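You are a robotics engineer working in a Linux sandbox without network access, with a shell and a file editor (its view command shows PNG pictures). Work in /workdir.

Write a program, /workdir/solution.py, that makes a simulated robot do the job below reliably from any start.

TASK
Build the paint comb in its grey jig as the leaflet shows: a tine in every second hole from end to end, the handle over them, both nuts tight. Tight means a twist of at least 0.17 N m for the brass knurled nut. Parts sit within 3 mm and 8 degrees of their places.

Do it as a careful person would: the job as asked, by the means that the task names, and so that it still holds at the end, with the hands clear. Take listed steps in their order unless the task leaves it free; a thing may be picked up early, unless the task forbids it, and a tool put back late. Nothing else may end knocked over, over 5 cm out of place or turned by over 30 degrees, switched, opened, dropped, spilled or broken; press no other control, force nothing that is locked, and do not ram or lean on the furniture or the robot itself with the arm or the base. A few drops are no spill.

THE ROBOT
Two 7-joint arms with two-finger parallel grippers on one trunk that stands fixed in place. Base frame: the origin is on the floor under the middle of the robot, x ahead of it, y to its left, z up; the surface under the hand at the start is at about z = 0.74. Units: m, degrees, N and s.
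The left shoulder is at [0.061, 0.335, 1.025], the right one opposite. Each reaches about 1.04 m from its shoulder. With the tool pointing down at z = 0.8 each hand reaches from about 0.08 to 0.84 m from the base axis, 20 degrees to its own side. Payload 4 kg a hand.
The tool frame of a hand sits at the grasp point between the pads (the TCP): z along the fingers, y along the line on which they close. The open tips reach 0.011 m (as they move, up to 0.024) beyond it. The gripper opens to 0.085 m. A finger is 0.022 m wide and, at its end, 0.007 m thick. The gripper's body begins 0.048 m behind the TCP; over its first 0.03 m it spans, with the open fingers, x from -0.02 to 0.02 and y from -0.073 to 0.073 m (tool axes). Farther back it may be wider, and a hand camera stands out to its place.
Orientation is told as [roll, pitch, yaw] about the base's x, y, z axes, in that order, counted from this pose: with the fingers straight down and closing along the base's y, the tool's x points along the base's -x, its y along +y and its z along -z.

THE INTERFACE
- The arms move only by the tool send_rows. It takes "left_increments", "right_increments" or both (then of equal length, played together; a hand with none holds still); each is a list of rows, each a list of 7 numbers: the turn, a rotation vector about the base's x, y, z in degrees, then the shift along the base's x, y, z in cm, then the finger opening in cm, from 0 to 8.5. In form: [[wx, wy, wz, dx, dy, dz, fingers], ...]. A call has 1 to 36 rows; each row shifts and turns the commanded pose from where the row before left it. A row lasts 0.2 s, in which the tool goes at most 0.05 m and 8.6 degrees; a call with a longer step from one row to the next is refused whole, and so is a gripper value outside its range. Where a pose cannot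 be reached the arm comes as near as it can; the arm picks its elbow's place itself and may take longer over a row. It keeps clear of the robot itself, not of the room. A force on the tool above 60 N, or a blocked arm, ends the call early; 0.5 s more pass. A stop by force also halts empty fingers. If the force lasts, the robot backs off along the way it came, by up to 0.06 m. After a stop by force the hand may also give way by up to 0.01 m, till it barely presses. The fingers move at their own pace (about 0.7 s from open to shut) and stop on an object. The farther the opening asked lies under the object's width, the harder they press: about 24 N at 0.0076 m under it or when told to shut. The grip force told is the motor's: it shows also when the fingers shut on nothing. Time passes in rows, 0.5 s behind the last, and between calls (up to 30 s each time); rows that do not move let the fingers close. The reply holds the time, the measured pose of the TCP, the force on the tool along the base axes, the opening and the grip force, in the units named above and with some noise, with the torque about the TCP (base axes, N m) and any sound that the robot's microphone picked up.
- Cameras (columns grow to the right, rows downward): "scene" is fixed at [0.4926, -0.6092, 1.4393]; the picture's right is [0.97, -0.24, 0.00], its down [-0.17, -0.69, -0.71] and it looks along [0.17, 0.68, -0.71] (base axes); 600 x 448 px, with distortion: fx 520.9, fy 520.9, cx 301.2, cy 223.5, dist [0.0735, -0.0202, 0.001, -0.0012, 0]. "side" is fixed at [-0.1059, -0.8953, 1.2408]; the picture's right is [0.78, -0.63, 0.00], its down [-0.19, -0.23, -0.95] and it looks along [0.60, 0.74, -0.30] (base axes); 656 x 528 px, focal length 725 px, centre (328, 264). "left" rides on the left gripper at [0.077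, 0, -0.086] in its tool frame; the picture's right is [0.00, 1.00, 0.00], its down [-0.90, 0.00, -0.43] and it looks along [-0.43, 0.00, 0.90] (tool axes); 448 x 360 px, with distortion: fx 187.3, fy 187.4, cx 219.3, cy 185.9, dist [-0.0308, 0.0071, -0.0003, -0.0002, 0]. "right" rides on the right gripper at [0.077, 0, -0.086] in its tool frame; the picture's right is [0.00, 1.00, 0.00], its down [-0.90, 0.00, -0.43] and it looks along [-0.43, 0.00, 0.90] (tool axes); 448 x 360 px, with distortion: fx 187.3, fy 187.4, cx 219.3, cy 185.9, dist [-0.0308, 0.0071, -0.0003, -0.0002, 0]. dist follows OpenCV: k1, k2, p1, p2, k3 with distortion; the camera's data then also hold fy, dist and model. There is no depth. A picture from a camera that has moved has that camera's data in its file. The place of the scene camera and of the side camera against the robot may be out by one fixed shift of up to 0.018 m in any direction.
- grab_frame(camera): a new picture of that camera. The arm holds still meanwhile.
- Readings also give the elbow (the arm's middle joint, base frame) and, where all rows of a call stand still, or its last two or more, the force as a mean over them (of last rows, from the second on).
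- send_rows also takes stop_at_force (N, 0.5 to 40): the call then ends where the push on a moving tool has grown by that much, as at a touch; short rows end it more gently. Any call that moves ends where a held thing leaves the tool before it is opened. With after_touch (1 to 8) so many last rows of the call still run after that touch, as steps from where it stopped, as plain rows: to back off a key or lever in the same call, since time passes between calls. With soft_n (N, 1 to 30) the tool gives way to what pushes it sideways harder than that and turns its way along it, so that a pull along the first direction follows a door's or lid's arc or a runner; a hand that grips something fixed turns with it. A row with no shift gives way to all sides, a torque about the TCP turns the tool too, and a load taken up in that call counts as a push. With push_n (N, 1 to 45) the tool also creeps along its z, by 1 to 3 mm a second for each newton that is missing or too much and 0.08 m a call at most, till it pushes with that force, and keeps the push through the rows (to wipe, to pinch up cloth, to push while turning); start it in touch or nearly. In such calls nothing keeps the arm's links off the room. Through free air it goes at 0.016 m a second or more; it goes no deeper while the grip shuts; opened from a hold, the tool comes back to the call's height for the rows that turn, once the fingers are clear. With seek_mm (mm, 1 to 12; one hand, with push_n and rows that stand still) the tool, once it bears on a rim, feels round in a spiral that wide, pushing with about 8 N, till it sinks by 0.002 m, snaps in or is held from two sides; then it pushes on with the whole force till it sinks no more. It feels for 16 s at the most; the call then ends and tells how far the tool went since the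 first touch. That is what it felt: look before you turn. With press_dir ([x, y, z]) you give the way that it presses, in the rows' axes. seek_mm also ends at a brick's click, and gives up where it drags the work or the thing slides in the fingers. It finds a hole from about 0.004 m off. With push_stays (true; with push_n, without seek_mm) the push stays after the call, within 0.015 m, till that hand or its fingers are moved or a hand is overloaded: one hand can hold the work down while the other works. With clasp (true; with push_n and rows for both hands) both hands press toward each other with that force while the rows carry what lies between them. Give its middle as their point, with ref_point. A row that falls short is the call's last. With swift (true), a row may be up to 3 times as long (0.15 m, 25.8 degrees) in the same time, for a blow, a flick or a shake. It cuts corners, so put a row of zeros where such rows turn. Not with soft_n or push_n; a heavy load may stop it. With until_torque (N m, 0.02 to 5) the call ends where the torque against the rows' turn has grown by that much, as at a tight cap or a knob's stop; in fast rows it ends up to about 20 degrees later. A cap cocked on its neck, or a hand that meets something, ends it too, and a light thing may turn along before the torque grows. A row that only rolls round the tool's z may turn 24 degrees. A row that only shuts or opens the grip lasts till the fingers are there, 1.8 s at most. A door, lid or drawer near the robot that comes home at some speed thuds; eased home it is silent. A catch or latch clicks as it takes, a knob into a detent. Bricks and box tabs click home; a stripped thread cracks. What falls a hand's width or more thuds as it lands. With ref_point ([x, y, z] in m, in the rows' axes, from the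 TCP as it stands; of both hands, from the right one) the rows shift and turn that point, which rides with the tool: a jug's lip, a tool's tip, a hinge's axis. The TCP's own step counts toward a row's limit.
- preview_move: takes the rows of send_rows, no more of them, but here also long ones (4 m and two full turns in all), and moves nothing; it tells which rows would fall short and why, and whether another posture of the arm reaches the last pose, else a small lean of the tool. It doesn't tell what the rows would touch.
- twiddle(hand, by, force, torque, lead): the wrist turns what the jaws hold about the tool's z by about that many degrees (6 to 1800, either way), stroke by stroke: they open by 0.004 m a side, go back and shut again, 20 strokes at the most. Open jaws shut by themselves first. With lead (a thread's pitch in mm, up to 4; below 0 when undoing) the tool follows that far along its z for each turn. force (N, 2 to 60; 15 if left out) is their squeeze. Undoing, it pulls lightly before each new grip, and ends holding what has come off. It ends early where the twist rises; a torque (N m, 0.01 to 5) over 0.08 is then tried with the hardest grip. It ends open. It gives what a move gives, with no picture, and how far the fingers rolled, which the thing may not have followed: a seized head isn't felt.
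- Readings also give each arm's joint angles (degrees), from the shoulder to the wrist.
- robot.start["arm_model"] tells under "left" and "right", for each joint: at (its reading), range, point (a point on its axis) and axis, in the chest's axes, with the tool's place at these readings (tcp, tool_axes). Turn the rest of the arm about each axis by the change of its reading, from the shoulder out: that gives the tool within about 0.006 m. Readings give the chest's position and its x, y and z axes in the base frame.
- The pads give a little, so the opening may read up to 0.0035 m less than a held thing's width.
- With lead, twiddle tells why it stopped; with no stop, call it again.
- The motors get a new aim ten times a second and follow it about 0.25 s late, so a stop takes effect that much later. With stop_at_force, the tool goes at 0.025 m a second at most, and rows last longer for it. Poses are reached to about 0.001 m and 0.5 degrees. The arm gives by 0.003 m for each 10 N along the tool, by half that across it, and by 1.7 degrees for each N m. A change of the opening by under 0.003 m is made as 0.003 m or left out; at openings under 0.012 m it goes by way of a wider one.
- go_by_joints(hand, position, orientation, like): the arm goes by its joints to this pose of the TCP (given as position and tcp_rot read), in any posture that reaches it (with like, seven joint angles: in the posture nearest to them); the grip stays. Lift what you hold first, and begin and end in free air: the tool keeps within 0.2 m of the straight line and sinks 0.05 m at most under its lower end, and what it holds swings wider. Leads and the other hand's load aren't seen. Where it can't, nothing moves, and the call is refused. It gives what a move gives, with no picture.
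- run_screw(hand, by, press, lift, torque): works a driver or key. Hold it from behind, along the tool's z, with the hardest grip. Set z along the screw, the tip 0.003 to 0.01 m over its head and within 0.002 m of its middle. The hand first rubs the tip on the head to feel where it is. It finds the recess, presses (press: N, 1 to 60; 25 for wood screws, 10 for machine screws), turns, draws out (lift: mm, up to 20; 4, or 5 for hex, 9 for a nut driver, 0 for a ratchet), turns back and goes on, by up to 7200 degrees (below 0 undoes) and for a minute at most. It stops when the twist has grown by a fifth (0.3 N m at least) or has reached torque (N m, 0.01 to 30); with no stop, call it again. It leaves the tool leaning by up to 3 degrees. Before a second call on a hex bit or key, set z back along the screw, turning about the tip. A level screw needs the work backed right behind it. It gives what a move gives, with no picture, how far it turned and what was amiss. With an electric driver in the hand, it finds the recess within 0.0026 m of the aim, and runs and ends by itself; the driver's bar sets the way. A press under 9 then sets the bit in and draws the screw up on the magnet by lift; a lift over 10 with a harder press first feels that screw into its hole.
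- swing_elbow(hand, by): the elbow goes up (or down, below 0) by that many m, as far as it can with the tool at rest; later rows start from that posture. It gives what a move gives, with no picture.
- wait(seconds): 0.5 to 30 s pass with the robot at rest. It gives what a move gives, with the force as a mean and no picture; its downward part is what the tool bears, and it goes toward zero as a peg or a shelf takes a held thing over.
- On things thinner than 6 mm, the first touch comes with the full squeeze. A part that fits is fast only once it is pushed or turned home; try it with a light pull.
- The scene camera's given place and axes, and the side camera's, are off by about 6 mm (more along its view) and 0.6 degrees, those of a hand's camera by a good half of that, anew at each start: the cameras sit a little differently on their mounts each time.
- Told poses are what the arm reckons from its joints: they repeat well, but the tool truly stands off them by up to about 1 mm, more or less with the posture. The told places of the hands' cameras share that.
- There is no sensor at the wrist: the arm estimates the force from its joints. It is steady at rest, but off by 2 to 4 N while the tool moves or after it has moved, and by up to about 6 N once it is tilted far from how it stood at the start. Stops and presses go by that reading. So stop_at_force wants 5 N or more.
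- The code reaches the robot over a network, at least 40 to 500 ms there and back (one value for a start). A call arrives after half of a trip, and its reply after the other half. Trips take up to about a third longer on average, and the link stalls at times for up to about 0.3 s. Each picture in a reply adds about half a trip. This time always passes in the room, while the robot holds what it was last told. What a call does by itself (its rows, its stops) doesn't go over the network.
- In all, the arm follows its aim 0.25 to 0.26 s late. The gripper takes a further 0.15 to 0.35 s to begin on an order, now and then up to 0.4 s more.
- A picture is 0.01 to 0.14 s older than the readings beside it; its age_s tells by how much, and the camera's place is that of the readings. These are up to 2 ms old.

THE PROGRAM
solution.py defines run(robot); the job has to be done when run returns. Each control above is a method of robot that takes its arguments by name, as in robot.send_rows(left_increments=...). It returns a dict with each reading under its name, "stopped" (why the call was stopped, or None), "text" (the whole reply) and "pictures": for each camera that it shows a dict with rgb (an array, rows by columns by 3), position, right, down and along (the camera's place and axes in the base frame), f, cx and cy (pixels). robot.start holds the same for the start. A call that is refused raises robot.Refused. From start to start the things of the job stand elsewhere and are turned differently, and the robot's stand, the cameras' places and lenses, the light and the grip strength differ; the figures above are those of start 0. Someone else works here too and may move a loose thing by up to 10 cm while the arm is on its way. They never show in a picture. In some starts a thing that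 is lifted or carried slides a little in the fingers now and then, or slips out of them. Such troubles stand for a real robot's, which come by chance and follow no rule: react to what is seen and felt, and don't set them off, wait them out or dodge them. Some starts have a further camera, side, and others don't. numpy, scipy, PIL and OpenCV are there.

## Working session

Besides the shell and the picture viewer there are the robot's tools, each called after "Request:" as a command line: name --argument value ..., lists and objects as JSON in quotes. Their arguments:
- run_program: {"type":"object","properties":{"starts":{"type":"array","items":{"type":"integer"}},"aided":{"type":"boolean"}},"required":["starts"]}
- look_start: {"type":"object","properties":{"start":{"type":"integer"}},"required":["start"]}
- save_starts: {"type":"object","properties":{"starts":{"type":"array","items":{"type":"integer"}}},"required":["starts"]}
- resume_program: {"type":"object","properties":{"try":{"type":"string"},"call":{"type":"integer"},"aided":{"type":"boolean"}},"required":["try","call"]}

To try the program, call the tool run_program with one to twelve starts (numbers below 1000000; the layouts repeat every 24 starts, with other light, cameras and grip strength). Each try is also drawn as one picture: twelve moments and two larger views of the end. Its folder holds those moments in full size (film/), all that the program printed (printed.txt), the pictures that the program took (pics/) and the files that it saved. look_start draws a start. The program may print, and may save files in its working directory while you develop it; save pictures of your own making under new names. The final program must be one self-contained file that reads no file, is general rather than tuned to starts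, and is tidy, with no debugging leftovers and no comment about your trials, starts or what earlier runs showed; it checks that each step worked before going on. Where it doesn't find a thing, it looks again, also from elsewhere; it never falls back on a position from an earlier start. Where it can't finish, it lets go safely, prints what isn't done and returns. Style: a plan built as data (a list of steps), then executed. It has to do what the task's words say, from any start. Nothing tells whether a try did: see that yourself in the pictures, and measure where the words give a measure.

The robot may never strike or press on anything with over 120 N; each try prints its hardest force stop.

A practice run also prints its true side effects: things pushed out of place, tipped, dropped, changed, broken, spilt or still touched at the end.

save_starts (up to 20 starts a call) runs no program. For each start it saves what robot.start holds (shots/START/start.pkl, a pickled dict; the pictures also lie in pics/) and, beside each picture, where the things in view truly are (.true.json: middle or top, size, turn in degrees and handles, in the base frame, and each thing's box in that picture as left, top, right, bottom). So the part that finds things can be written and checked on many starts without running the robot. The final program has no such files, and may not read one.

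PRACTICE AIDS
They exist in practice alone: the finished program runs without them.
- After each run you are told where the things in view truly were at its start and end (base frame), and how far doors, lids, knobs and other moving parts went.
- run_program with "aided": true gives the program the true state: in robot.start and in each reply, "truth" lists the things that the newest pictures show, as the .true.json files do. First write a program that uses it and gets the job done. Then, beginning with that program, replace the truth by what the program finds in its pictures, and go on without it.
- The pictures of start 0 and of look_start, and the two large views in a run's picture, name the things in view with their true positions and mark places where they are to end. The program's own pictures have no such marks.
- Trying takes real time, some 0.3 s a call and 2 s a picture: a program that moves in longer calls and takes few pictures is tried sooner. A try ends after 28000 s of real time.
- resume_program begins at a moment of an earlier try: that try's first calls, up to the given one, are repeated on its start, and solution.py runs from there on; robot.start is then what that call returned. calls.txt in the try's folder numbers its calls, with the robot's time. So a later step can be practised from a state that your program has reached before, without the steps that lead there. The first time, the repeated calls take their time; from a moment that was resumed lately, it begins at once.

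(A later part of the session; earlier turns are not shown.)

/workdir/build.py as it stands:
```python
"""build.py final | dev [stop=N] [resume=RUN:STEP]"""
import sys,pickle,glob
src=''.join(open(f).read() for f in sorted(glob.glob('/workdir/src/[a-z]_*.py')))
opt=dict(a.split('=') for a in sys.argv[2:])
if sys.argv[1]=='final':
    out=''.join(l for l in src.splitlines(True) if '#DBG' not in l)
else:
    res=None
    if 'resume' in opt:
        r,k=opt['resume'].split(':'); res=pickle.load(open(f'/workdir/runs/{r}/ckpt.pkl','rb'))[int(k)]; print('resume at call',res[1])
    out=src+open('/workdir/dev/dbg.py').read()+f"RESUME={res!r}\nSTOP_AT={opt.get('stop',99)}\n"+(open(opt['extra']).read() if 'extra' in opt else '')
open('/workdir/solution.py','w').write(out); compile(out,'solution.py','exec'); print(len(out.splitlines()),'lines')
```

```bash
cd /workdir; sed -n 330,640p src/e_job.py; cat dev/dbg.py; cat dev/droplab.py; cat tmp/s.sh tmp/t.sh
```

```text
        others = [solid for other, place in self.things() for solid in other.placed(place)]
        hand.travel(pose @ shift(z=max(0.045, 0.87 - pose[2, 3])), hold.opening)
        seen = sighted(4, 1.5)
        if seen is None and not trusted:
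            raise Setback(f"the {model.name} is not where it was seen")
        pose = pose if seen is None else seen
        hand.move(hand.nearest(pose @ shift(z=0.035)))
        hand.feel(pose, 0.004)
        seen = sighted(2, 0.7)
        pose = pose if seen is None else seen
        off = abs((inverse(hand.pose) @ pose)[:3, 3])
        there = np.all(off < (0.007, 0.004, 0.006))
        if there and np.any(off[:2] > (0.0015, 0.001)):
            hand.move(pose)
        if not (there and hand.shut_on(hold.grip)):
            self.failed.append(pose)
            hand.opening = hold.opening
            hand.run(hand.still())
            hand.back_off(0.05)
            raise Setback(f"the fingers did not shut on the {model.name}")
        del self.lost[model]
        off = inverse(hand.pose) @ pose
        hand.load, hand.held = model, frame(off[:3, 3] * (1, 0, 1), lean=angles(off)[1]) @ held
        self.lift(hand)

    def lift(self, hand):
        """Takes the load up; one that lies under the bar is first drawn out from there."""
        load = apply(inverse(self.work) @ hand.pose @ hand.held, filling(hand.load))
        if self.fitted and load[:, 2].max() < 0.005 and np.all(abs(load[:, :2]) < (0.11, 0.02), axis=1).any():
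            side = np.sign((inverse(self.work) @ hand.pose @ shift(z=0.05))[1, 3])
            hand.rise(0.008)
            hand.feel(hand.nearest(shift(*(0.075 * side * self.work[:3, 1])) @ hand.aimed), 0.005, force=10)
        upright = tilt(hand.pose @ hand.held) < 20 and hand.load is TINE
        hand.rise(SHAFT + 0.008 if upright else 0.035, 0.012)

    def put_down(self, hand):
        """Lays the load on a free part of the table in front of the robot."""
        model = hand.load
        rest = self.ending(hand, model, hand.held, hand.width, None, self.points())[1]
        if rest is None:
            rest = hand.pose @ hand.held
            rest = raised(rest, TABLE - lowest(model.placed(rest)))
        else:
            hand.travel(raised(rest @ inverse(hand.held), 0.025), over=self.skyline())
        trace("rest", brief(rest), brief(rest @ inverse(hand.held))) #DBG
        hand.feel(raised(rest @ inverse(hand.held), -0.001), 0.003)
        self.lost[model] = hand.pose @ hand.held @ shift(*model.middle)
        hand.rise(0.001)
        hand.release()
        hand.back_off(0.05)

    def sight_stud(self, view, seat):
        """Sets the work right by the stud that a nut is to go on."""
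        guess = raised(self.work @ seat, -THREAD_LENGTH)
        stud, score = refit(view, STUD, guess, STUD.freedom)
        trace("stud", brief(stud), round(score, 2), brief(inverse(guess) @ stud)) #DBG
        view.items.append((STUD, stud, "%.2f" % score)) #DBG
        if score > STUD.least_score:
            self.work = shift(*(stud - guess)[:3, 3]) @ self.work

    def insert(self, hand, seat):
        """Lowers the load into its seat, trying one spot after another, and lets go of it there."""
        def goal(spot=np.eye(4)):
            return self.work @ ending @ spot @ inverse(hand.held)

        def viewpoint():
            nonlocal ending
            pose = self.ending(hand, model, hand.held, hand.width, seat, self.points())[1]
            if pose is None:
                self.put_down(hand)
                raise Setback(f"the {model.name} has to be gripped anew")
            ending = inverse(self.work) @ pose
            if model.is_round:
                return raised(goal(shift(0.022 if model is NUT else 0)), fitting.entry + 0.014)
            return min((raised(goal(shift(y=aside)), fitting.entry + 0.03) for aside in (-0.04, 0.04)),
                       key=lambda pose: apart(pose, frame(hand.shoulder)))

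        model, fitting, ending = hand.load, FITTINGS[hand.load], None
        for attempt, spot in enumerate(fitting.spots):
            if attempt % (len(fitting.spots) // 3 if model.is_round else 3) == 0:
                view = self.visit_work(hand, viewpoint)
                if model is NUT:
                    self.sight_stud(view, seat)
                elif not model.is_round:
                    hand.move(raised(goal(spot), fitting.entry + 0.008))
                    hand.examine()
            hand.move(raised(goal(spot), fitting.entry + (0.007 if attempt == 0 else 0.004)))
            trace("aim", model.name, attempt, "off", brief(inverse(self.work @ ending) @ hand.pose @ hand.held)) #DBG
            left = self.sink(hand, goal(spot), fitting)
            trace("sunk", model.name, round(left * 1000, 1)) #DBG
            if left < -0.0038:
                break
            if left < fitting.slack:
                hand.resync()
                hand.rise(0.001)
                hand.release()
                hand.rise(0.03)
                return
            if model is TINE and abs(left - fitting.entry) < 0.008:
                hand.held = inverse(hand.pose) @ raised(hand.pose @ hand.held, fitting.entry - left)
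            hand.rise(max(fitting.entry - left, 0) + 0.004, 0.005)
        hand.rise(fitting.entry + 0.01, 0.005)
        self.put_down(hand)
        self.find_work()
        raise Setback(f"the {model.name} did not go into its seat")

    @staticmethod
    def sink(hand, goal, fitting):
        """Lowers the load as far as it goes. Returns the height by which the hand stays above its goal."""
        def left():
            return hand.pose[2, 3] - goal[2, 3]

        if hand.feel(raised(goal, max(fitting.entry - 0.005, 0)), 0.0015) > 0.002:
            return left()
        if fitting.entry > 0.02:
            hand.feel(goal if fitting.fall else raised(goal, 0.004), 0.004, force=8)
        if not fitting.fall:
            hand.feel(raised(goal, -0.008), force=8)
        return left()

    def sits(self, hand, model, seat):
        """Whether pictures show a part in its seat."""
        def viewpoint():
            if model.is_round:
                return frame((*(self.work @ seat)[:2, 3], 0.90), *hand.aim[3:5])
            return self.across_work(hand)

        views = [self.visit_work(hand, viewpoint, [(model, seat)])]
        goal, freedom = self.work @ seat, leeway(3, 3, 0)
        if model is not TINE:
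            views += hand.circle(goal, SURVEYING[1::2])
            freedom = leeway(3, 3, 4) if model.is_round else leeway(4, 3, 4, 0, 1.5, 1)
        studs = BAR.placed(self.work)[1:] if model is HANDLE else []
        pose, score = fit([(view.without(studs), model) for view in views], goal, freedom)
        trace("sits", model.name, brief(inverse(goal) @ pose), round(score, 2)) #DBG
        for view in views: view.items.append((model, pose, "%.2f" % score)) #DBG
        return score > 0.45 and in_seat(model, pose, goal)

    # The steps

    def look_over(self, side, models):
        """Checks a camera on the first of these kinds of thing that serves, and notes where they all are."""
        hand = self.use(self.hands[side])
        for lookout in hand.lookouts():
            hand.travel(lookout, 0.085)
            view = hand.look()
            for gauge in models:
                things = find(view, gauge, lookout, 0.3)
                views = things and self.calibrate(hand, gauge, things)
                if views:
                    for model in models:
                        if not self.take_stock(views, model, frame(np.mean([pose[:3, 3] for pose in things], axis=0))):
                            for pose in find(view, model, lookout, 0.45):
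                                if all(apart(pose, other) > 0.03 for other in self.loose[model]):
                                    self.lost.setdefault(model, pose)
                    return
        raise Setback("nothing was seen to stand still")

    def fit_part(self, model, seat):
        if not self.hand.load:
            trusted = model in self.lost or not self.loose[model]
            if trusted:
                self.search(model)
            thing = min(self.loose[model], key=lambda pose: apart(pose, self.work @ seat))
            if in_seat(model, thing, self.work @ seat):
                self.forget(model, thing)
                self.fitted.append((model, seat))
                return
            if model is NUT and in_seat(model, thing, raised(self.work @ seat, -THREAD_LENGTH)):
                thing[:] = thing @ OTHER_FACE   # it slid down the stud, as its thread takes from one face only
            lies_true = not model.is_round or tilt(thing) < 1 or model is TINE and on_clear_table(thing)
            direct = self.plan(model, thing, seat) if lies_true else None
            hold = direct or self.plan(model, thing, None)
            if hold is None:
                self.drag(model, thing)
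            self.pick(model, thing, hold, trusted)
            if not direct:
                self.put_down(hold.hand)
                raise Setback(f"the {model.name} was laid down for a better grip")
        self.insert(self.hand, seat)
        self.lost[model] = self.work @ seat
        if not self.sits(self.hand, model, seat):
            raise Setback(f"the {model.name} is not seen in its seat")
        del self.lost[model]
        self.fitted.append((model, seat))

    def tighten(self, seat):
        """Runs a nut down its stud, stroke by stroke, till it stands a twist."""
        def on_nut(yaw):
            return frame(axis + grip.centre, yaw) @ grasp(grip, lean)

        def arc(first, last, drop):
            count = int(np.ceil(abs(last - first) / (8 if lean else 20)))
            return sum((hand.rows_to(raised(on_nut(first + (last - first) * k / count), -drop * k / count))
                        for k in range(1, count + 1)), [])

        def viewpoint():
            nonlocal axis, middle
            axis = (self.work @ seat)[:3, 3]
            middle = hand.free_yaw(axis)
            return raised(on_nut(middle + sweep / 2), 0.05)

        if self.fitted[-1][0] is not NUT or apart(self.fitted[-1][1], seat) > 0.01:
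            self.fit_part(NUT, raised(seat, THREAD_LENGTH))
        grip, axis, middle = NUT.grips[0], (self.work @ seat)[:3, 3], 0
        hands = sorted(self.hands.values(), key=lambda hand: hand is not self.hand)
        for (lean, sweep), hand in product(STROKES, hands):
            if all(hand.reaches(on_nut(hand.free_yaw(axis) + k * sweep / 2)) for k in (-1, 0, 1)):
                break
        else:
            raise Setback("the nut is out of reach")
        trace("screw", hand.side, lean, sweep) #DBG
        hand.opening = grip.width + PLAY
        self.visit_work(hand, viewpoint)
        viewpoint()
        if hand.feel(on_nut(middle + sweep / 2), 0.004) > 0.003:
            hand.rise(0.05)
            raise Setback("the fingers did not come down round the nut")
        needed, turned = 360 * THREAD_LENGTH / THREAD_PITCH, 0
        while turned < needed + 1500:
            height = THREAD_LENGTH * max(1 - turned / needed, 0)
            seen, score = refit(hand.look(), NUT, frame(axis + (0, 0, height)), leeway(3, 3, 0))
            trace("nut", turned, brief(inverse(frame(axis)) @ seen), round(score, 2)) #DBG
            if score > 0.4:
                axis = axis + 0.6 * np.r_[seen[:2, 3] - axis[:2], 0]
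            hand.move(on_nut(middle + sweep / 2))
            if not hand.shut_on(grip):
                hand.opening = grip.width + PLAY
                hand.run(hand.still())
                hand.rise(0.05)
                if self.fitted[-1][1] is not seat:
                    self.lost[NUT] = self.work @ self.fitted.pop()[1]
                raise Setback("the fingers did not shut on the nut")
            self.fitted[-1] = NUT, seat
            rows = arc(middle + sweep / 2, middle - sweep / 2, 0.001)
            turned += sweep
            hand.opening = grip.width + 0.009
            checking = turned > needed + 100
            hand.run(rows + hand.still() + arc(middle - sweep / 2, middle + (15 if checking else sweep / 2), 0))
            if checking:
                torque = float(np.interp(turned - needed, (400, 1000), TIGHT))
                hand.reading = self.robot.twiddle(hand=hand.side, by=30, force=30, torque=torque, lead=1)
                trace_call(hand, 0, {}) #DBG
                hand.resync()
                if "twist" in (hand.reading["stopped"] or ""):
                    break
                hand.run(hand.rows_to(on_nut(hand.aim[3])) + arc(hand.aim[3], middle + sweep / 2, 0))
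        else:
            hand.rise(0.05)
            raise Setback("the nut does not get tight")
        hand.rise(0.03)
        if not self.sits(hand, NUT, seat):
            raise Setback("the nut is tight, but not down on the handle")

    def withdraw(self):
        for hand in self.hands.values():
            if hand.load:
                self.put_down(hand)
            hand.park()


def nut_seat(place, height=0.0):
    return shift(place, 0, BAR_HEIGHT + PLATE_HEIGHT + height)


PLAN = [
    ("look over the tines and nuts", Job.look_over, "right", (TINE, NUT)),
    ("look over the bar and handle", Job.look_over, "left", (BAR, HANDLE)),
    ("find the jig", Job.find_work),
    ("lay the bar in the jig", Job.fit_part, BAR, shift()),
    *[(f"put a tine into hole {hole}", Job.fit_part, TINE, shift(*BAR.holes[hole - 1])) for hole in (1, 3, 5, 7, 9)],
    ("set the handle over the tines", Job.fit_part, HANDLE, shift(z=BAR_HEIGHT)),
    ("set the first nut on its stud", Job.fit_part, NUT, nut_seat(STUD_PLACES[0], THREAD_LENGTH)),
    ("tighten the first nut", Job.tighten, nut_seat(STUD_PLACES[0])),
    ("set the second nut on its stud", Job.fit_part, NUT, nut_seat(STUD_PLACES[1], THREAD_LENGTH)),
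    ("tighten the second nut", Job.tighten, nut_seat(STUD_PLACES[1])),
]
ATTEMPTS = 20


def perform(job, name, action, *arguments):
    """Does one step, with further attempts after a setback. Returns whether it is done."""
    for _ in range(ATTEMPTS):
        try:
            job.unwind()
            action(job, *arguments)
            return True
        except (Setback, job.robot.Refused, ValueError, cv2.error) as trouble:   # the last two: a fit that broke down
            print(f"{name}: {trouble}")
            trace("SETBACK", name, trouble, "" if isinstance(trouble, Setback) else traceback.format_exc()) #DBG
            job.recover(trouble)
    return False


def run(robot):
    job = Job(robot)
    for number, step in enumerate(PLAN):
        if not checkpoint(job, number, step[0]): continue #DBG
        if not perform(job, *step):
            print("Not done:", "; ".join(name for name, *_ in PLAN[number:]))
            break
    else:
        print("The comb is built.")
    perform(job, "take the hands away", Job.withdraw)


# ---- development wrapper
import pickle, base64, traceback, time as _time
_DBG=open('debug.txt','w'); _LOG=[]; _CK={}; _S={'t':0,'calls':0,'step':''}
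_MODELS={m.name:m for m in globals().values() if isinstance(m,Model)}
def brief(T): return '(%.1f %.1f %.1f|%.1f %.1f %.1f)'%(*(T[:3,3]*1e3),*angles(T))
def trace(*a): print('%6.1f #%d'%(_S['t'],_S['calls']),*[str(x).replace("'",'').replace('np.float64','') for x in a],file=_DBG,flush=True)
def trace_call(h,n,o):
    r=h.reading; extra=[l[:150] for l in r['text'].split('\n') if not l.startswith(('left','right','chest','t:'))]
    now=np.r_[h.pose[:3,3],angles(h.pose)]; e=now-h.aim; e[3]=wrap(e[3]); e[:3]*=1e3
    trace('  ',h.side[0],n,brief(h.pose),'e[%s]'%' '.join('%.1f'%x for x in e),'F',r.get(h.side+'_mean force',h.read('ft_force')),'Tz',h.read('torque')[2],'w',h.read('grip_width'),h.read('grasp_force'),'j7',h.read('joint angles')[6],'WOUND %s'%h.read('joint angles') if h.is_wound_up else '',o.get('stop_at_force',''),extra or '')
def remember_view(picture,hand_pose,opening,mount):
    p=dict(picture); p['rgb']=cv2.imencode('.png',np.ascontiguousarray(p['rgb']))[1]
    items=[]; _LOG.append(dict(t=_S['t'],call=_S['calls'],step=_S['step'],picture=p,hand_pose=hand_pose,opening=opening,mount=mount,items=items,truth=_S.get('truth')))
    trace('   view',len(_LOG)-1); return items
class _Pk(pickle.Pickler):
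    def persistent_id(s,o): return ('m',o.name) if isinstance(o,Model) else None
class _Un(pickle.Unpickler):
    def persistent_load(s,p): return _MODELS[p[1]]
def _state(job):
    import io; f=io.BytesIO()
    _Pk(f).dump(dict(job={k:v for k,v in vars(job).items() if k not in('robot','hands','hand')},hand=job.hand and job.hand.side,hands={s:{k:v for k,v in vars(h).items() if k not in('robot','reading')}|{'reading':{k:v for k,v in h.reading.items() if k not in('pictures','truth')}} for s,h in job.hands.items()}))
    return f.getvalue()
def checkpoint(job,number,name):
    if RESUME and number<RESUME[0]: return False
    if number>=STOP_AT: return False
    if RESUME and number==RESUME[0]:
        import io; st=_Un(io.BytesIO(base64.b64decode(RESUME[2]))).load(); vars(job).update(st['job']); job.hand=job.hands.get(st['hand']); _S['calls']=RESUME[1]
        for s,h in job.hands.items(): vars(h).update(st['hands'][s])
    _S['step']=name; _CK[number]=(number,_S['calls'],base64.b64encode(_state(job)).decode()); trace('STEP',number,name)
    return True
class _Robot:
    def __init__(s,r): s._r=r; s.start=r.start; s.Refused=r.Refused
    def __getattr__(s,k):
        def call(**kw):
            _S['calls']+=1; r=getattr(s._r,k)(**kw); _S['t']=r.get('t',_S['t']); _S['truth']=r.get('truth',_S.get('truth')); return r
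        return call
_run=run
def run(robot):
    try: _run(_Robot(robot))
    except Exception: trace(traceback.format_exc()); raise
    finally:
        for e in _LOG: e['items']=[(m.name,*r) for m,*r in e['items']]
        pickle.dump(_LOG,open('log.pkl','wb')); pickle.dump(_CK,open('ckpt.pkl','wb'))
_LAYOUTS={0: [0.628, 0.05, 0.578, 0.228], 1: [0.678, 0.15, 0.661, 0.422], 2: [0.678, 0.15, 0.68, 0.403], 3: [0.624, 0.044, 0.611, 0.322], 4: [0.728, 0.1, 0.736, 0.282], 5: [0.668, 0.065, 0.632, 0.348], 6: [0.629, 0.077, 0.612, 0.292], 7: [0.728, 0.1, 0.73, 0.299], 8: [0.684, 0.16, 0.671, 0.466], 9: [0.678, 0.25, 0.65, 0.486], 10: [0.677, 0.07, 0.615, 0.375], 11: [0.678, 0.1, 0.678, 0.377], 12: [0.628, 0.1, 0.578, 0.334], 13: [0.628, 0.05, 0.567, 0.324], 14: [0.678, 0.15, 0.679, 0.423], 15: [0.678, 0.15, 0.675, 0.554], 16: [0.628, 0.15, 0.568, 0.411], 17: [0.628, 0.25, 0.563, 0.54], 18: [0.678, 0.05, 0.625, 0.311], 19: [0.628, 0.2, 0.594, 0.397], 20: [0.678, 0.2, 0.685, 0.404], 21: [0.628, 0.15, 0.647, 0.327], 22: [0.674, 0.17, 0.676, 0.446], 23: [0.728, 0.15, 0.684, 0.381]}
def layout_id(robot):
    T=robot.start['truth']; T=T['things'] if isinstance(T,dict) else T
    j=[t for t in T if 'jig' in t['name']][0]['centre'][:2]+[t for t in T if 'drilled' in t['name']][0]['centre'][:2]
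    return min(_LAYOUTS,key=lambda s:np.abs(np.array(_LAYOUTS[s])-j).sum())
def show_truth(job,*names):
    T=job.robot.grab_frame(camera='scene').get('truth') or []
    trace('TRUTH',[(t['name'].split()[-1],t['centre'],t['yaw'],t['tilt']) for t in T if t['name'].split()[-1] in names and 'board' not in t['name']])

# ---- drop lab: the fingers open at a random moment of a carry
LAB=dict(mean={'bar':18,'tine':10,'handle':18,'nut':10},most=2,skip_tighten=True)
_L=dict(rng=None,left=None,n={},load=None)
_send=Hand.send
def send(self,rows,**o):
    if self.load and not o.get('push_n') and _L['n'].get(_S['step'],0)<LAB['most']:
        if _L['left'] is None: _L['left']=_L['rng'].exponential(LAB['mean'][self.load.name])
        dur=.2*len(rows)+.5
        if _L['left']<.2*len(rows) and len(rows)>1:
            n=max(int(_L['left']/.2)-1,0); rows=[list(r) for r in rows[:n+3]]
            for r in rows[n:]: r[6]=100*(self.width+.015)
            _L['left']=None; _L['n'][_S['step']]=_L['n'].get(_S['step'],0)+1
            model,self.load=self.load,None; self.opening=self.width+.015
            _send(self,rows[-36:] if len(rows)<=36 else rows,**o); self.resync()
            trace('DROP',model.name,'row',n,brief(self.pose@self.held))
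            raise Slip(model,self.pose@self.held)
        _L['left']=max(_L['left']-dur,0)
    return _send(self,rows,**o)
Hand.send=send
_plan=Job.plan
def plan(self,model,thing,seat):
    if seat is not None:
        T=[t for t in _S.get('truth') or [] if t['name'].endswith(model.name)]
        mid=apply(thing,(0,0,{'tine':-.0185,'nut':.0055,'bar':.0235,'handle':.0222}[model.name]))
        if T:
            t=min(T,key=lambda t:np.linalg.norm(t['centre']-mid))
            trace('TRUE',model.name,'err',np.round((mid-t['centre'])*1e3),'tilt',t['tilt'],round(tilt(thing)),'w',brief(inverse(self.work)@thing@shift(*model.middle)))
    return _plan(self,model,thing,seat)
Job.plan=plan
_run2=run
def run(robot):
    _L['rng']=np.random.default_rng(int(robot.start['pictures']['scene']['rgb'].astype(int).sum())%99991)
    if LAB['skip_tighten']: PLAN[:]=[s for s in PLAN if s[1] is not Job.tighten]
    _run2(robot)
_perform=perform
def perform(job,name,action,*a):
    n=[0]
    def act(job,*a):
        try: action(job,*a)
        except Setback as e:
            n[0]=n[0]+1 if 'no hand' in str(e) or 'was found' in str(e) else 0
            if n[0]>=3: show_truth(job,'tine','nut','bar','handle'); raise KeyboardInterrupt
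            raise
    try: return _perform(job,name,act,*a)
    except KeyboardInterrupt: trace('GAVE UP'); return False
#!/bin/bash
# s.sh run [pattern] : short story of a run
grep -hE "${2:-STEP|SETBACK|DROP|TRUE|plan |sunk|rest |Traceback|Error|screw|push}" /workdir/runs/$1/debug.txt | grep -v '^ *[0-9.]* #[0-9]*    [lr] ' | sed -E 's/-0\.0\b/0/g; s/\.0\b//g; s/\.[0-9]\b//g; s/ +/ /g; s/#[0-9]+ //; s/SETBACK .*(jig|hole [0-9]|tines|its stud|nut) (the|no) /!! \2 /; s/, \(0, 0, 0[.0-9]*\)//; s/slipped out of the fingers/slipped/' | grep -v 'slipped$' | cut -c1-${3:-150}
#!/bin/bash
# t.sh run t0 t1 [exclude] [width]: compact trace
awk -v a=$2 -v b=$3 '$1>=a && $1<=b' /workdir/runs/$1/debug.txt | grep -vE "${4:-   view |preview|shaft|locate}" | sed -E 's/-0\.0\b/0/g; s/\.0\b//g; s/ Tz [-0-9.]+//; s/ j7 [-0-9.]+//; s/ +/ /g; s/\["?stopped in row [0-9]+ \([a-z]+ hand\): the force on the tool ch.*/STOP/; s/(F \[[-0-9]+)\.[0-9]+, ([-0-9]+)\.[0-9]+, ([-0-9]+)\.[0-9]+/\1 \2 \3/' | cut -c1-${5:-150}
```

```bash
cd /workdir; python build.py final; diff solution.py tmp/final_v3.py && echo same
```

```text
1772 lines
same
```

```bash
cd /workdir; ls runs/049_start21; bash tmp/s.sh 049_start21 | head -90
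```

```text
calls.txt
ckpt.pkl
debug.txt
film
film.png
log.pkl
pics
printed.txt
solution.py
 0 STEP 0 look over the tines and nuts
 18 STEP 1 look over the bar and handle
 41 STEP 2 find the jig
 58 STEP 3 lay the bar in the jig
 58 TRUE bar err [0. 0. 0.] tilt 12 18 w (-181 17 -36|-96 2 -17)
 58 plan bar (647 334 747|172 2 -17) 38 (left, (678 321 774|173 4 -17), (-0.03, 0, 0.008))
 75 DROP bar row 0 (628 149 809|89 0 0)
 75 !! the bar slipped 
 89 TRUE bar err [ 0. 1. -0.] tilt 90 92 w (-0 3 14|-179 0 92)
 89 plan bar (623 151 806|89 0 92) inf None
 89 plan bar (623 151 806|89 0 92) relay 69 (left, (632 151 830|89 0 2))
 114 rest (430 146 751|135 0 40) (421 137 772|135 0 -50)
 121 !! the bar was laid down for a better grip 
 140 TRUE bar err [-0. 1. 0.] tilt 0 0 w (12 -200 -44|-134 0 0)
 140 plan bar (427 141 739|134 0 0) 4 (left, (427 141 767|134 0 0))
 163 DROP bar row 0 (629 150 807|88 0 0)
 163 !! the bar slipped 
 177 STEP 4 put a tine into hole 1
 177 TRUE tine err [0. 0. 1.] tilt 0 0 w (239 3 12|90 0 0)
 177 plan tine (629 -89 799|0 0 0) 9 (left, (627 -88 826|150 -5 0))
 204 DROP tine row 0 (629 222 858|104 0 0)
 204 !! the tine slipped 
 218 STEP 5 put a tine into hole 3
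 218 TRUE tine err [0. 0. 1.] tilt 0 0 w (240 -44 12|90 0 0)
 218 plan tine (579 -87 799|0 0 0) 1 (left, (579 -87 825|150 0 0))
 238 DROP tine row 0 (629 186 861|164 -0 0)
 238 !! the tine slipped 
 268 TRUE tine err [ 1. 1. -1.] tilt 84 84 w (-84 -212 -45|75 84 0)
 273 plan tine (421 237 746|-15 84 0) 72 (right, (405 241 767|165 -50 0))
 285 !! the right arm fell short 
 303 TRUE tine err [ 1. 0. -1.] tilt 84 84 w (-84 -212 -45|75 84 0)
 307 plan tine (421 237 746|-15 84 0) 72 (right, (405 241 767|164 -50 0))
 315 !! the right arm fell short 
 330 TRUE tine err [ 1. 1. -1.] tilt 84 84 w (-84 -212 -45|75 84 0)
 333 !! the left arm was stopped: stopped in row 5 (left hand): the arm was blocked (hand on the other arm); the commanded pose is now the measured on
 333 TRUE tine err [ 1. 1. -1.] tilt 84 84 w (-84 -212 -45|75 84 0)
 335 !! the left arm was stopped: stopped in row 3 (right hand): the force on the tool passed its limit at 66 N (the readings are from after the stop)
 335 TRUE tine err [ 1. 1. -1.] tilt 84 84 w (-84 -212 -45|75 84 0)
 344 plan tine (421 237 746|-15 84 0) 72 (right, (405 241 767|164 -50 0))
 352 !! the right arm fell short 
 371 TRUE tine err [ 1. 1. -1.] tilt 84 84 w (-84 -212 -45|75 84 0)
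 374 plan tine (421 237 746|-15 84 0) 72 (right, (405 242 767|164 -50 0))
 382 !! the right arm fell short 
 400 TRUE tine err [ 1. 0. -1.] tilt 84 84 w (-84 -212 -45|74 84 0)
 405 plan tine (421 237 746|-16 84 0) 72 (right, (405 242 767|164 -50 0))
 412 !! the right arm fell short 
 431 TRUE tine err [ 1. 0. -1.] tilt 84 84 w (-84 -212 -45|74 84 0)
 435 plan tine (421 237 746|-16 84 0) 72 (right, (405 241 767|164 -50 0))
 443 !! the right arm fell short 
 462 TRUE tine err [ 1. -0. -1.] tilt 84 84 w (-84 -212 -45|73 84 0)
 466 plan tine (421 237 746|-17 84 0) 72 (right, (405 242 767|163 -50 0))
 474 !! the right arm fell short 
 492 TRUE tine err [ 1. 1. -1.] tilt 84 84 w (-84 -212 -45|75 84 0)
 496 plan tine (421 237 746|-15 84 0) 72 (right, (405 241 767|165 -50 0))
 504 !! the right arm fell short 
 522 TRUE tine err [ 1. 1. -1.] tilt 84 84 w (-84 -212 -45|75 84 0)
 526 plan tine (421 237 746|-15 84 0) 72 (right, (405 241 767|165 -50 0))
 534 !! the right arm fell short 
 553 TRUE tine err [ 1. 1. -1.] tilt 84 84 w (-84 -212 -45|75 84 0)
 557 plan tine (421 237 746|-15 84 0) 72 (right, (405 242 767|164 -50 0))
 565 !! the right arm fell short 
 583 TRUE tine err [ 1. 1. -1.] tilt 84 84 w (-84 -212 -45|76 84 0)
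 587 plan tine (421 237 746|-14 84 0) 72 (right, (405 241 767|165 -50 0))
 595 !! the right arm fell short 
 614 TRUE tine err [ 1. 1. -1.] tilt 84 84 w (-84 -212 -45|76 84 0)
 618 plan tine (421 237 746|-14 84 0) 72 (right, (405 241 767|165 -50 0))
 626 !! the right arm fell short 
 644 TRUE tine err [ 1. 1. -1.] tilt 84 84 w (-84 -212 -45|75 84 0)
 648 plan tine (421 237 746|-15 84 0) 72 (right, (405 241 767|165 -50 0))
 656 !! the right arm fell short 
 675 TRUE tine err [ 1. 1. -1.] tilt 84 84 w (-84 -212 -45|76 84 0)
 678 plan tine (421 237 746|-14 84 0) 72 (right, (405 241 767|165 -50 0))
 686 !! the right arm fell short 
 705 TRUE tine err [ 1. 0. -1.] tilt 84 84 w (-84 -212 -45|74 84 0)
 709 plan tine (421 237 746|-16 84 0) 72 (right, (405 242 767|164 -50 0))
 716 !! the right arm fell short 
 735 TRUE tine err [ 1. 0. -1.] tilt 84 84 w (-84 -212 -45|74 84 0)
 739 plan tine (421 237 746|-16 84 0) 72 (right, (405 242 767|163 -50 0))
 747 !! the right arm fell short 
 765 TRUE tine err [ 1. 0. -1.] tilt 84 84 w (-84 -212 -45|74 84 0)
 769 plan tine (421 237 746|-16 84 0) 72 (right, (405 242 767|163 -50 0))
 777 !! the right arm fell short 
```

```bash
cd /workdir; grep -n "stopped\|WOUND\|unwound" runs/049_start7/debug.txt | grep -v "the force on the tool ch" | cut -c1-330 | head -30; echo; bash tmp/s.sh 049_start7 | tail -50
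```

```text
343: 416.9 #221    l 31 (330.8 70.4 898.1|88.2 4.1 -2.2) e[-20.2 -95.6 8.1 172.7 4.1 -2.2] F [8.5, -10.7, 6.1] Tz -0.79 w 0.0852 0.1 j7 40.2   [the right forearm leant on something, up to 114 N, hardest press of base, trunk or arm so far: 113 N, stops so far: 1, stopped in row 9 (left hand): the arm was blocked (hand on the othe
344: 416.9 #221 SETBACK put a tine into hole 9 the left arm was stopped: stopped in row 9 (left hand): the arm was blocked (hand on the other arm); the commanded pose is now the measured one 
345: 419.8 #222    l 36 (316.0 62.1 888.5|17.9 0.1 -1.0) e[33.0 -21.9 -1.5 12.4 0.1 -1.0] F [0.2, 0.3, -0.3] Tz 0.0 w 0.0852 0.0 j7 104.6   [the right forearm leant on something, up to 64 N, hardest press of base, trunk or arm so far: 113 N, stops so far: 2, stopped in row 11 (left hand): the arm was blocked (arm near the other 
346: 419.8 #222 SETBACK put a tine into hole 9 the left arm was stopped: stopped in row 11 (left hand): the arm was blocked (arm near the other arm); the commanded pose is now the measured one 
353: 428.7 #229    l 31 (321.0 69.3 894.0|96.9 1.0 -1.0) e[-30.0 -96.7 4.0 -178.6 1.0 -1.0] F [-7.0, -4.6, -7.1] Tz -0.02 w 0.0848 0.1 j7 34.4   [the right forearm leant on something, up to 111 N, hardest press of base, trunk or arm so far: 113 N, stops so far: 3, stopped in row 10 (left hand): the arm was blocked (hand on the o
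354: 428.7 #229 SETBACK put a tine into hole 9 the left arm was stopped: stopped in row 10 (left hand): the arm was blocked (hand on the other arm); the commanded pose is now the measured one 
361: 440.4 #236    l 31 (341.4 65.0 893.1|117.0 -2.0 -2.6) e[-9.6 -101.0 3.1 -158.5 -2.0 -2.6] F [0.3, 0.4, -0.3] Tz -0.01 w 0.0852 0.0 j7 15.9   [the right forearm leant on something, up to 151 N, hardest press of base, trunk or arm so far: 150 N, stops so far: 4, stopped in row 13 (left hand): the arm was blocked (hand on the 
362: 440.4 #236 SETBACK put a tine into hole 9 the left arm was stopped: stopped in row 13 (left hand): the arm was blocked (hand on the other arm); the commanded pose is now the measured one 
369: 453.4 #243    l 31 (389.5 131.2 892.5|161.1 7.6 -22.5) e[38.5 -34.8 2.5 -114.4 7.6 -22.5] F [2.3, -12.7, -5.4] Tz 0.17 w 0.0852 0.0 j7 -27.8   [the right forearm leant on something, up to 215 N, hardest press of base, trunk or arm so far: 214 N, stops so far: 5, stopped in row 18 (right hand): the arm was blocked (forearm o
370: 453.4 #243 SETBACK put a tine into hole 9 the left arm was stopped: stopped in row 18 (right hand): the arm was blocked (forearm on the other arm); the commanded pose is now the measured one 
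371: 455.3 #244    l 22 (383.6 135.6 900.6|161.9 7.3 -22.1) e[32.6 -30.4 10.6 -113.6 7.3 -22.1] F [-1.7, -0.3, 0.0] Tz -0.26 w 0.0852 0.1 j7 -28.3   [the right forearm leant on something, up to 79 N, hardest press of base, trunk or arm so far: 214 N, stops so far: 6, stopped in row 3 (left hand): the arm was blocked (arm near th
372: 455.3 #244 SETBACK put a tine into hole 9 the left arm was stopped: stopped in row 3 (left hand): the arm was blocked (arm near the other arm); the commanded pose is now the measured one 
387: 481.0 #254    r 36 (571.3 21.0 917.2|60.4 -10.9 -12.8) e[161.3 501.0 -102.8 142.9 -10.9 -12.8] F [0.0, -0.3, -0.2] Tz 0.18 w 0.0276 0.1 j7 175.3 WOUND [23.0, 75.9, -95.4, 45.9, 95.4, 116.1, 175.3]  [hardest press of base, trunk or arm so far: 214 N, stops so far: 6]
388: 482.1 #255    r 24 (571.1 19.3 917.3|60.9 -11.0 -12.8) e[161.1 499.3 -102.7 143.4 -11.0 -12.8] F [0.2, 0.1, -0.1] Tz -0.04 w 0.0276 0.0 j7 175.5 WOUND [22.7, 75.8, -95.4, 46.5, 95.2, 116.0, 175.5]  [hardest press of base, trunk or arm so far: 214 N, stops so far: 6]
389: 488.0 #256 unwound right [-75.6, 38.7, -89.2, 96.8, 38.8, 84.0, 79.5] t: 488.0
403: 494.1 #262    r 17 (347.5 25.7 846.1|-103.1 -40.1 -0.1) e[-0.5 -0.3 0.1 -0.1 -0.1 -0.1] F [0.77, -0.23, 0.04] Tz 0.04 w 0.0276 0.0 j7 27.4 WOUND [4.5, 37.8, -39.4, 134.1, 17.7, -15.6, 27.4]  [hardest press of base, trunk or arm so far: 214 N, stops so far: 6]
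406: 496.4 #264    r 4 (357.3 65.3 795.9|-103.1 -40.1 -0.1) e[-0.7 -0.7 -0.1 -0.1 -0.1 -0.1] F [1.4, 0.78, 1.06] Tz 0.19 w 0.0276 0.0 j7 30.0 WOUND [16.0, 46.1, -30.8, 129.6, 14.1, -22.3, 30.0]  [hardest press of base, trunk or arm so far: 214 N, stops so far: 6]
407: 499.1 #265    r 9 (362.9 87.0 769.1|-103.1 -40.1 -0.1) e[-0.1 -1.0 0.1 -0.1 -0.1 -0.1] F [-0.4, 0.1, 1.2] Tz -0.06 w 0.0276 0.2 j7 30.9 WOUND [20.2, 50.6, -28.2, 126.2, 12.8, -24.4, 30.9] 6 [hardest press of base, trunk or arm so far: 214 N, stops so far: 6]
410: 501.1 #267    r 1 (363.0 86.8 769.4|-103.1 -40.1 -0.1) e[0.0 -1.2 0.4 -0.1 -0.1 -0.1] F [-0.3, 0.1, 1.21] Tz -0.08 w 0.0127 34.8 j7 30.9 WOUND [20.2, 50.6, -28.2, 126.3, 12.8, -24.4, 30.9]  [hardest press of base, trunk or arm so far: 214 N, stops so far: 6]
411: 502.6 #268    r 3 (362.8 86.5 804.4|-103.1 -40.1 -0.1) e[-0.2 -1.5 0.4 -0.1 -0.1 -0.1] F [0.5, 0.8, 0.4] Tz -0.09 w 0.0127 34.6 j7 28.8 WOUND [18.2, 45.2, -31.1, 126.2, 12.6, -18.9, 28.8]  [hardest press of base, trunk or arm so far: 214 N, stops so far: 6]

 662 plan handle (725 615 762|125 -2 107) relay inf None
 662 plan handle (765 615 762|125 -2 107) relay inf None
 662 plan handle (679 604 762|125 -2 107) relay inf None
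 662 plan handle (714 606 762|125 -2 107) relay inf None
 662 plan handle (707 594 762|125 -2 107) relay inf None
 662 plan handle (675 581 762|125 -2 107) relay inf None
 662 plan handle (705 581 762|125 -2 107) relay inf None
 662 plan handle (707 567 762|125 -2 107) relay inf None
 662 plan handle (679 557 762|125 -2 107) relay inf None
 662 plan handle (714 555 762|125 -2 107) relay inf None
 662 !! no hand can get at the handle 
 678 TRUE handle err [ 0. 1. -1.] tilt 107 107 w (-492 40 -35|-145 -2 107)
 678 plan handle (745 580 762|125 -2 107) inf None
 678 plan handle (745 580 762|125 -2 107) relay inf None
 678 plan handle (757 649 762|125 -2 107) relay inf None
 678 plan handle (733 649 762|125 -2 107) relay inf None
 678 plan handle (710 641 762|125 -2 107) relay inf None
 678 plan handle (692 625 762|125 -2 107) relay inf None
 678 plan handle (752 620 762|125 -2 107) relay inf None
 678 plan handle (738 620 762|125 -2 107) relay inf None
 678 plan handle (725 615 762|125 -2 107) relay inf None
 678 plan handle (765 615 762|125 -2 107) relay inf None
 678 plan handle (715 606 762|125 -2 107) relay inf None
 678 plan handle (679 604 762|125 -2 107) relay inf None
 678 plan handle (708 594 762|125 -2 107) relay inf None
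 678 plan handle (705 580 762|125 -2 107) relay inf None
 678 plan handle (675 580 762|125 -2 107) relay inf None
 678 plan handle (708 567 762|125 -2 107) relay inf None
 678 plan handle (679 556 762|125 -2 107) relay inf None
 678 plan handle (715 555 762|125 -2 107) relay inf None
 678 !! no hand can get at the handle 
 695 TRUE handle err [-0. 1. -1.] tilt 107 107 w (-492 40 -35|-145 -2 107)
 695 plan handle (745 580 762|125 -2 107) inf None
 695 plan handle (745 580 762|125 -2 107) relay inf None
 695 plan handle (733 649 762|125 -2 107) relay inf None
 695 plan handle (757 649 762|125 -2 107) relay inf None
 695 plan handle (710 641 762|125 -2 107) relay inf None
 695 plan handle (691 625 762|125 -2 107) relay inf None
 695 plan handle (752 620 762|125 -2 107) relay inf None
 695 plan handle (738 620 762|125 -2 107) relay inf None
 695 plan handle (765 615 762|125 -2 107) relay inf None
 695 plan handle (725 615 762|125 -2 107) relay inf None
 695 plan handle (714 606 762|125 -2 107) relay inf None
 695 plan handle (679 604 762|125 -2 107) relay inf None
 695 plan handle (707 594 762|125 -2 107) relay inf None
 695 plan handle (675 580 762|125 -2 107) relay inf None
 695 plan handle (705 580 762|125 -2 107) relay inf None
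 695 plan handle (707 566 762|125 -2 107) relay inf None
 695 plan handle (679 556 762|125 -2 107) relay inf None
 695 plan handle (714 554 762|125 -2 107) relay inf None
```

```bash
cd /workdir; bash tmp/t.sh 049_start7 375 460 "   view |shaft|locate" 230
```

```text
 375.3 #193 l 13 (324.7 81.3 891|9.3 -0.1 0.1) e[0.7 0.3 1 -0.2 -0.1 0.1] F [-0 -0 -0] w 0.0852 0 
 375.3 #194 stock tine [(356.5 92.4 746.3|98.5 84.5 0)] 
 375.3 #194 TRUE tine err [-0. 1. -1.] tilt 84 84 w (9.9 -369.5 -45.2|-171.9 84.5 0)
 375.3 #195 preview left (716 48.3 834.2|-59.6 49.5 0) every row is in reach
 380.7 #196 l 14 (410.6 480.8 1020.8|82.4 -0.1 0) e[0.6 0.8 0.8 -0.1 -0.1 0] F [0 -0 -0] w 0.0852 0 
 380.7 #197 preview left (716.3 47.7 835.8|-59.6 44.5 0) every row is in reach
 380.7 #198 preview right (358.5 78.9 769.1|-81.5 -40 0) every row is in reach
 380.7 #199 preview left (727 48.6 838.7|-89.6 34.5 0) every row is in reach
 380.7 #200 preview left (727 47.4 839.9|-89.6 29.5 0) every row is in reach
 380.7 #201 preview left (727 45.9 840.9|-89.6 24.5 0) every row is in reach
 380.7 #202 preview left (727 44.4 841.7|-89.6 19.5 0) every row is in reach
 380.7 #202 plan tine (356.5 92.4 746.3|98.5 84.5 0) 70.4 (right, (358.5 78.9 769.1|-81.5 -40 0), (0, 0, 0.0055))
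 387.1 #203 r 17 (367.5 15.6 846.7|-81.4 -39.9 -0.1) e[-0.5 0.6 0.7 0.1 0.1 -0.1] F [1 1 1] w 0.0276 0 
 387.1 #204 sighted tine (356.7 91.9 746.3|-81.5 -84.5 0) 1 off (0.4 0.2 0.3|0 0 0)
 389.5 #205 r 4 (362.4 57.1 796.2|-81.4 -39.8 0) e[0.4 1.1 0.2 0.1 0.2 0] F [0 1 1] w 0.0276 0.1 
 391 #206 r 3 (362.3 56.1 796.2|-81.4 -39.8 0) e[0.3 0.1 0.2 0.1 0.2 0] F [0 1 1] w 0.0276 0 
 393.6 #207 r 9 (359.6 77.7 769|-81.4 -39.8 0) e[0.6 -0.3 0 0.1 0.2 0] F [2, 0.9, 1.9] w 0.0276 0 6 
 393.6 #208 sighted tine (356.5 91.1 746.3|-81.5 -84.5 0) 0.91 off (0.6 -0.3 0.5|0 0 0)
 395.5 #209 r 2 (359.7 77.6 769|-81.4 -39.8 0) e[0.7 -0.4 0 0.1 0.2 0] F [1 0 2] w 0.0276 0 
 397.2 #210 r 1 (359.6 77.6 769|-81.4 -39.8 0) e[0.6 -0.4 0 0.1 0.2 0] F [1 0 2] w 0.0127 35.2 
 398.7 #211 r 3 (359.3 77.2 804.5|-81.5 -39.8 0) e[0.3 -0.8 0.5 0 0.2 0] F [0 0 1] w 0.0127 35.1 
 400.1 #212 r 3 (359.8 77.4 918.9|-81.4 -39.7 0.1) e[-367.2 69.4 32.9 -171.9 -84.2 0.1] F [1 0 1] w 0.0276 0.1 
 400.1 #212 DROP tine row 0 (357.8 91 896.1|-80.7 -84.4 0.8)
 400.1 #212 SETBACK put a tine into hole 9 the tine slipped out of the fingers 
 405 #213 r 36 (360.1 78.1 921.7|28.1 -39.6 0.7) e[-49.9 558.1 -98.3 -173.9 -39.6 0.7] F [1 -0 0] w 0.0276 0 
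 406.1 #214 r 24 (360.2 77.8 921.9|29.7 -39.1 0.8) e[-49.8 557.8 -98.1 -172.3 -39.1 0.8] F [1 0 0] w 0.0276 0 
 409.6 #215 l 13 (282.5 83.2 889.5|5.6 0.1 -0.1) e[-0.5 -0.8 -0.5 0.1 0.1 -0.1] F [0 -0 -1] w 0.0852 0.1 
 412 #217 l 13 (310.9 59.8 889.4|36.4 0 0) e[-54.1 43.8 -0.6 -59.1 0 0] F [-0 -0 0] w 0.0852 0.1 
 413.6 #219 l 20 (310.9 59.9 889.6|36.8 0 -0.1) e[-121.1 -38.1 -0.4 -148.7 0 -0.1] F [-0 -0 0] w 0.0852 0.1 
 416.9 #221 l 31 (330.8 70.4 898.1|88.2 4.1 -2.2) e[-20.2 -95.6 8.1 172.7 4.1 -2.2] F [8 -10 6] w 0.0852 0.1 [the right forearm leant on something, up to 114 N, hardest press of base, trunk or arm so far: 113 N, stops so far: 1, s
 416.9 #221 SETBACK put a tine into hole 9 the left arm was stopped: stopped in row 9 (left hand): the arm was blocked (hand on the other arm); the commanded pose is now the measured one 
 419.8 #222 l 36 (316 62.1 888.5|17.9 0.1 -1) e[33 -21.9 -1.5 12.4 0.1 -1] F [0 0 -0] w 0.0852 0 [the right forearm leant on something, up to 64 N, hardest press of base, trunk or arm so far: 113 N, stops so far: 2, stopped in row
 419.8 #222 SETBACK put a tine into hole 9 the left arm was stopped: stopped in row 11 (left hand): the arm was blocked (arm near the other arm); the commanded pose is now the measured one 
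 421.5 #223 l 4 (283.3 84.2 890.5|5.4 0.2 -0.1) e[0.3 0.2 0.5 -0.1 0.2 -0.1] F [-0 -0 -1] w 0.0852 0 [hardest press of base, trunk or arm so far: 113 N, stops so far: 2]
 423.8 #225 l 13 (308 63.6 891|32.7 0.1 0.1) e[-57 47.6 1 -62.8 0.1 0.1] F [-0.2, 0, -1.3] w 0.0852 0.1 [hardest press of base, trunk or arm so far: 113 N, stops so far: 2]
 425.4 #227 l 21 (308.7 64 890.7|33.6 0.1 0.1) e[-123.3 -34 0.7 -151.9 0.1 0.1] F [-0 0 -1] w 0.0852 0.1 [hardest press of base, trunk or arm so far: 113 N, stops so far: 2]
 428.7 #229 l 31 (321 69.3 894|96.9 1 -1) e[-30 -96.7 4 -178.6 1 -1] F [-7, -4.6, -7.1] w 0.0848 0.1 [the right forearm leant on something, up to 111 N, hardest press of base, trunk or arm so far: 113 N, stops so far: 3, stopped i
 428.7 #229 SETBACK put a tine into hole 9 the left arm was stopped: stopped in row 10 (left hand): the arm was blocked (hand on the other arm); the commanded pose is now the measured one 
 432.2 #230 l 13 (282.8 81.9 889.2|7.3 -1.6 -0.1) e[-0.2 -2.1 -0.8 1.8 -1.6 -0.1] F [0 -0 0] w 0.0852 0.1 [the right forearm leant on something, up to 31 N, hardest press of base, trunk or arm so far: 113 N, stops so far: 3]
 434.4 #232 l 13 (303.6 64.7 889.5|30.2 -1 -0.3) e[-61.4 48.7 -0.5 -65.3 -1 -0.3] F [-1 0 -0] w 0.0852 0.1 [hardest press of base, trunk or arm so far: 113 N, stops so far: 3]
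 436.1 #234 l 21 (305.9 64.9 889.2|32.1 -1 -0.3) e[-126.1 -33.1 -0.8 -153.4 -1 -0.3] F [-1.1, 0, -1.3] w 0.0852 0.1 [hardest press of base, trunk or arm so far: 113 N, stops so far: 3]
 440.4 #236 l 31 (341.4 65 893.1|117 -2 -2.6) e[-9.6 -101 3.1 -158.5 -2 -2.6] F [0 0 -0] w 0.0852 0 [the right forearm leant on something, up to 151 N, hardest press of base, trunk or arm so far: 150 N, stops so far: 4, stopped in
 440.4 #236 SETBACK put a tine into hole 9 the left arm was stopped: stopped in row 13 (left hand): the arm was blocked (hand on the other arm); the commanded pose is now the measured one 
 444.5 #237 l 16 (279.4 83.3 886.6|8.3 -2.3 0.6) e[-3.6 -0.7 -3.4 2.8 -2.3 0.6] F [2 -1 -0] w 0.0852 0.1 [the right forearm leant on something, up to 41 N, hardest press of base, trunk or arm so far: 150 N, stops so far: 4]
 446.7 #239 l 13 (305.2 62.2 888.2|34 -1.6 0.6) e[-59.8 46.2 -1.8 -61.5 -1.6 0.6] F [-0 0 0] w 0.0852 0 [hardest press of base, trunk or arm so far: 150 N, stops so far: 4]
 448.3 #241 l 21 (306.3 63.8 888.3|36 -1.6 0.6) e[-125.7 -34.2 -1.7 -149.5 -1.6 0.6] F [0 -0 0] w 0.0852 0.2 [hardest press of base, trunk or arm so far: 150 N, stops so far: 4]
 453.4 #243 l 31 (389.5 131.2 892.5|161.1 7.6 -22.5) e[38.5 -34.8 2.5 -114.4 7.6 -22.5] F [2 -12 -5] w 0.0852 0 [the right forearm leant on something, up to 215 N, hardest press of base, trunk or arm so far: 214 N, stops so far: 5
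 453.4 #243 SETBACK put a tine into hole 9 the left arm was stopped: stopped in row 18 (right hand): the arm was blocked (forearm on the other arm); the commanded pose is now the measured one 
 455.3 #244 l 22 (383.6 135.6 900.6|161.9 7.3 -22.1) e[32.6 -30.4 10.6 -113.6 7.3 -22.1] F [-1.7, -0.3, 0] w 0.0852 0.1 [the right forearm leant on something, up to 79 N, hardest press of base, trunk or arm so far: 214 N, stops so
 455.3 #244 SETBACK put a tine into hole 9 the left arm was stopped: stopped in row 3 (left hand): the arm was blocked (arm near the other arm); the commanded pose is now the measured one 
 460 #245 l 17 (350.2 164.6 888.8|-84.6 -0.2 -0.3) e[-0.8 -1.4 -1.2 -0.1 -0.2 -0.3] F [1 0 -0] w 0.0852 0.2 [hardest press of base, trunk or arm so far: 214 N, stops so far: 6]
```

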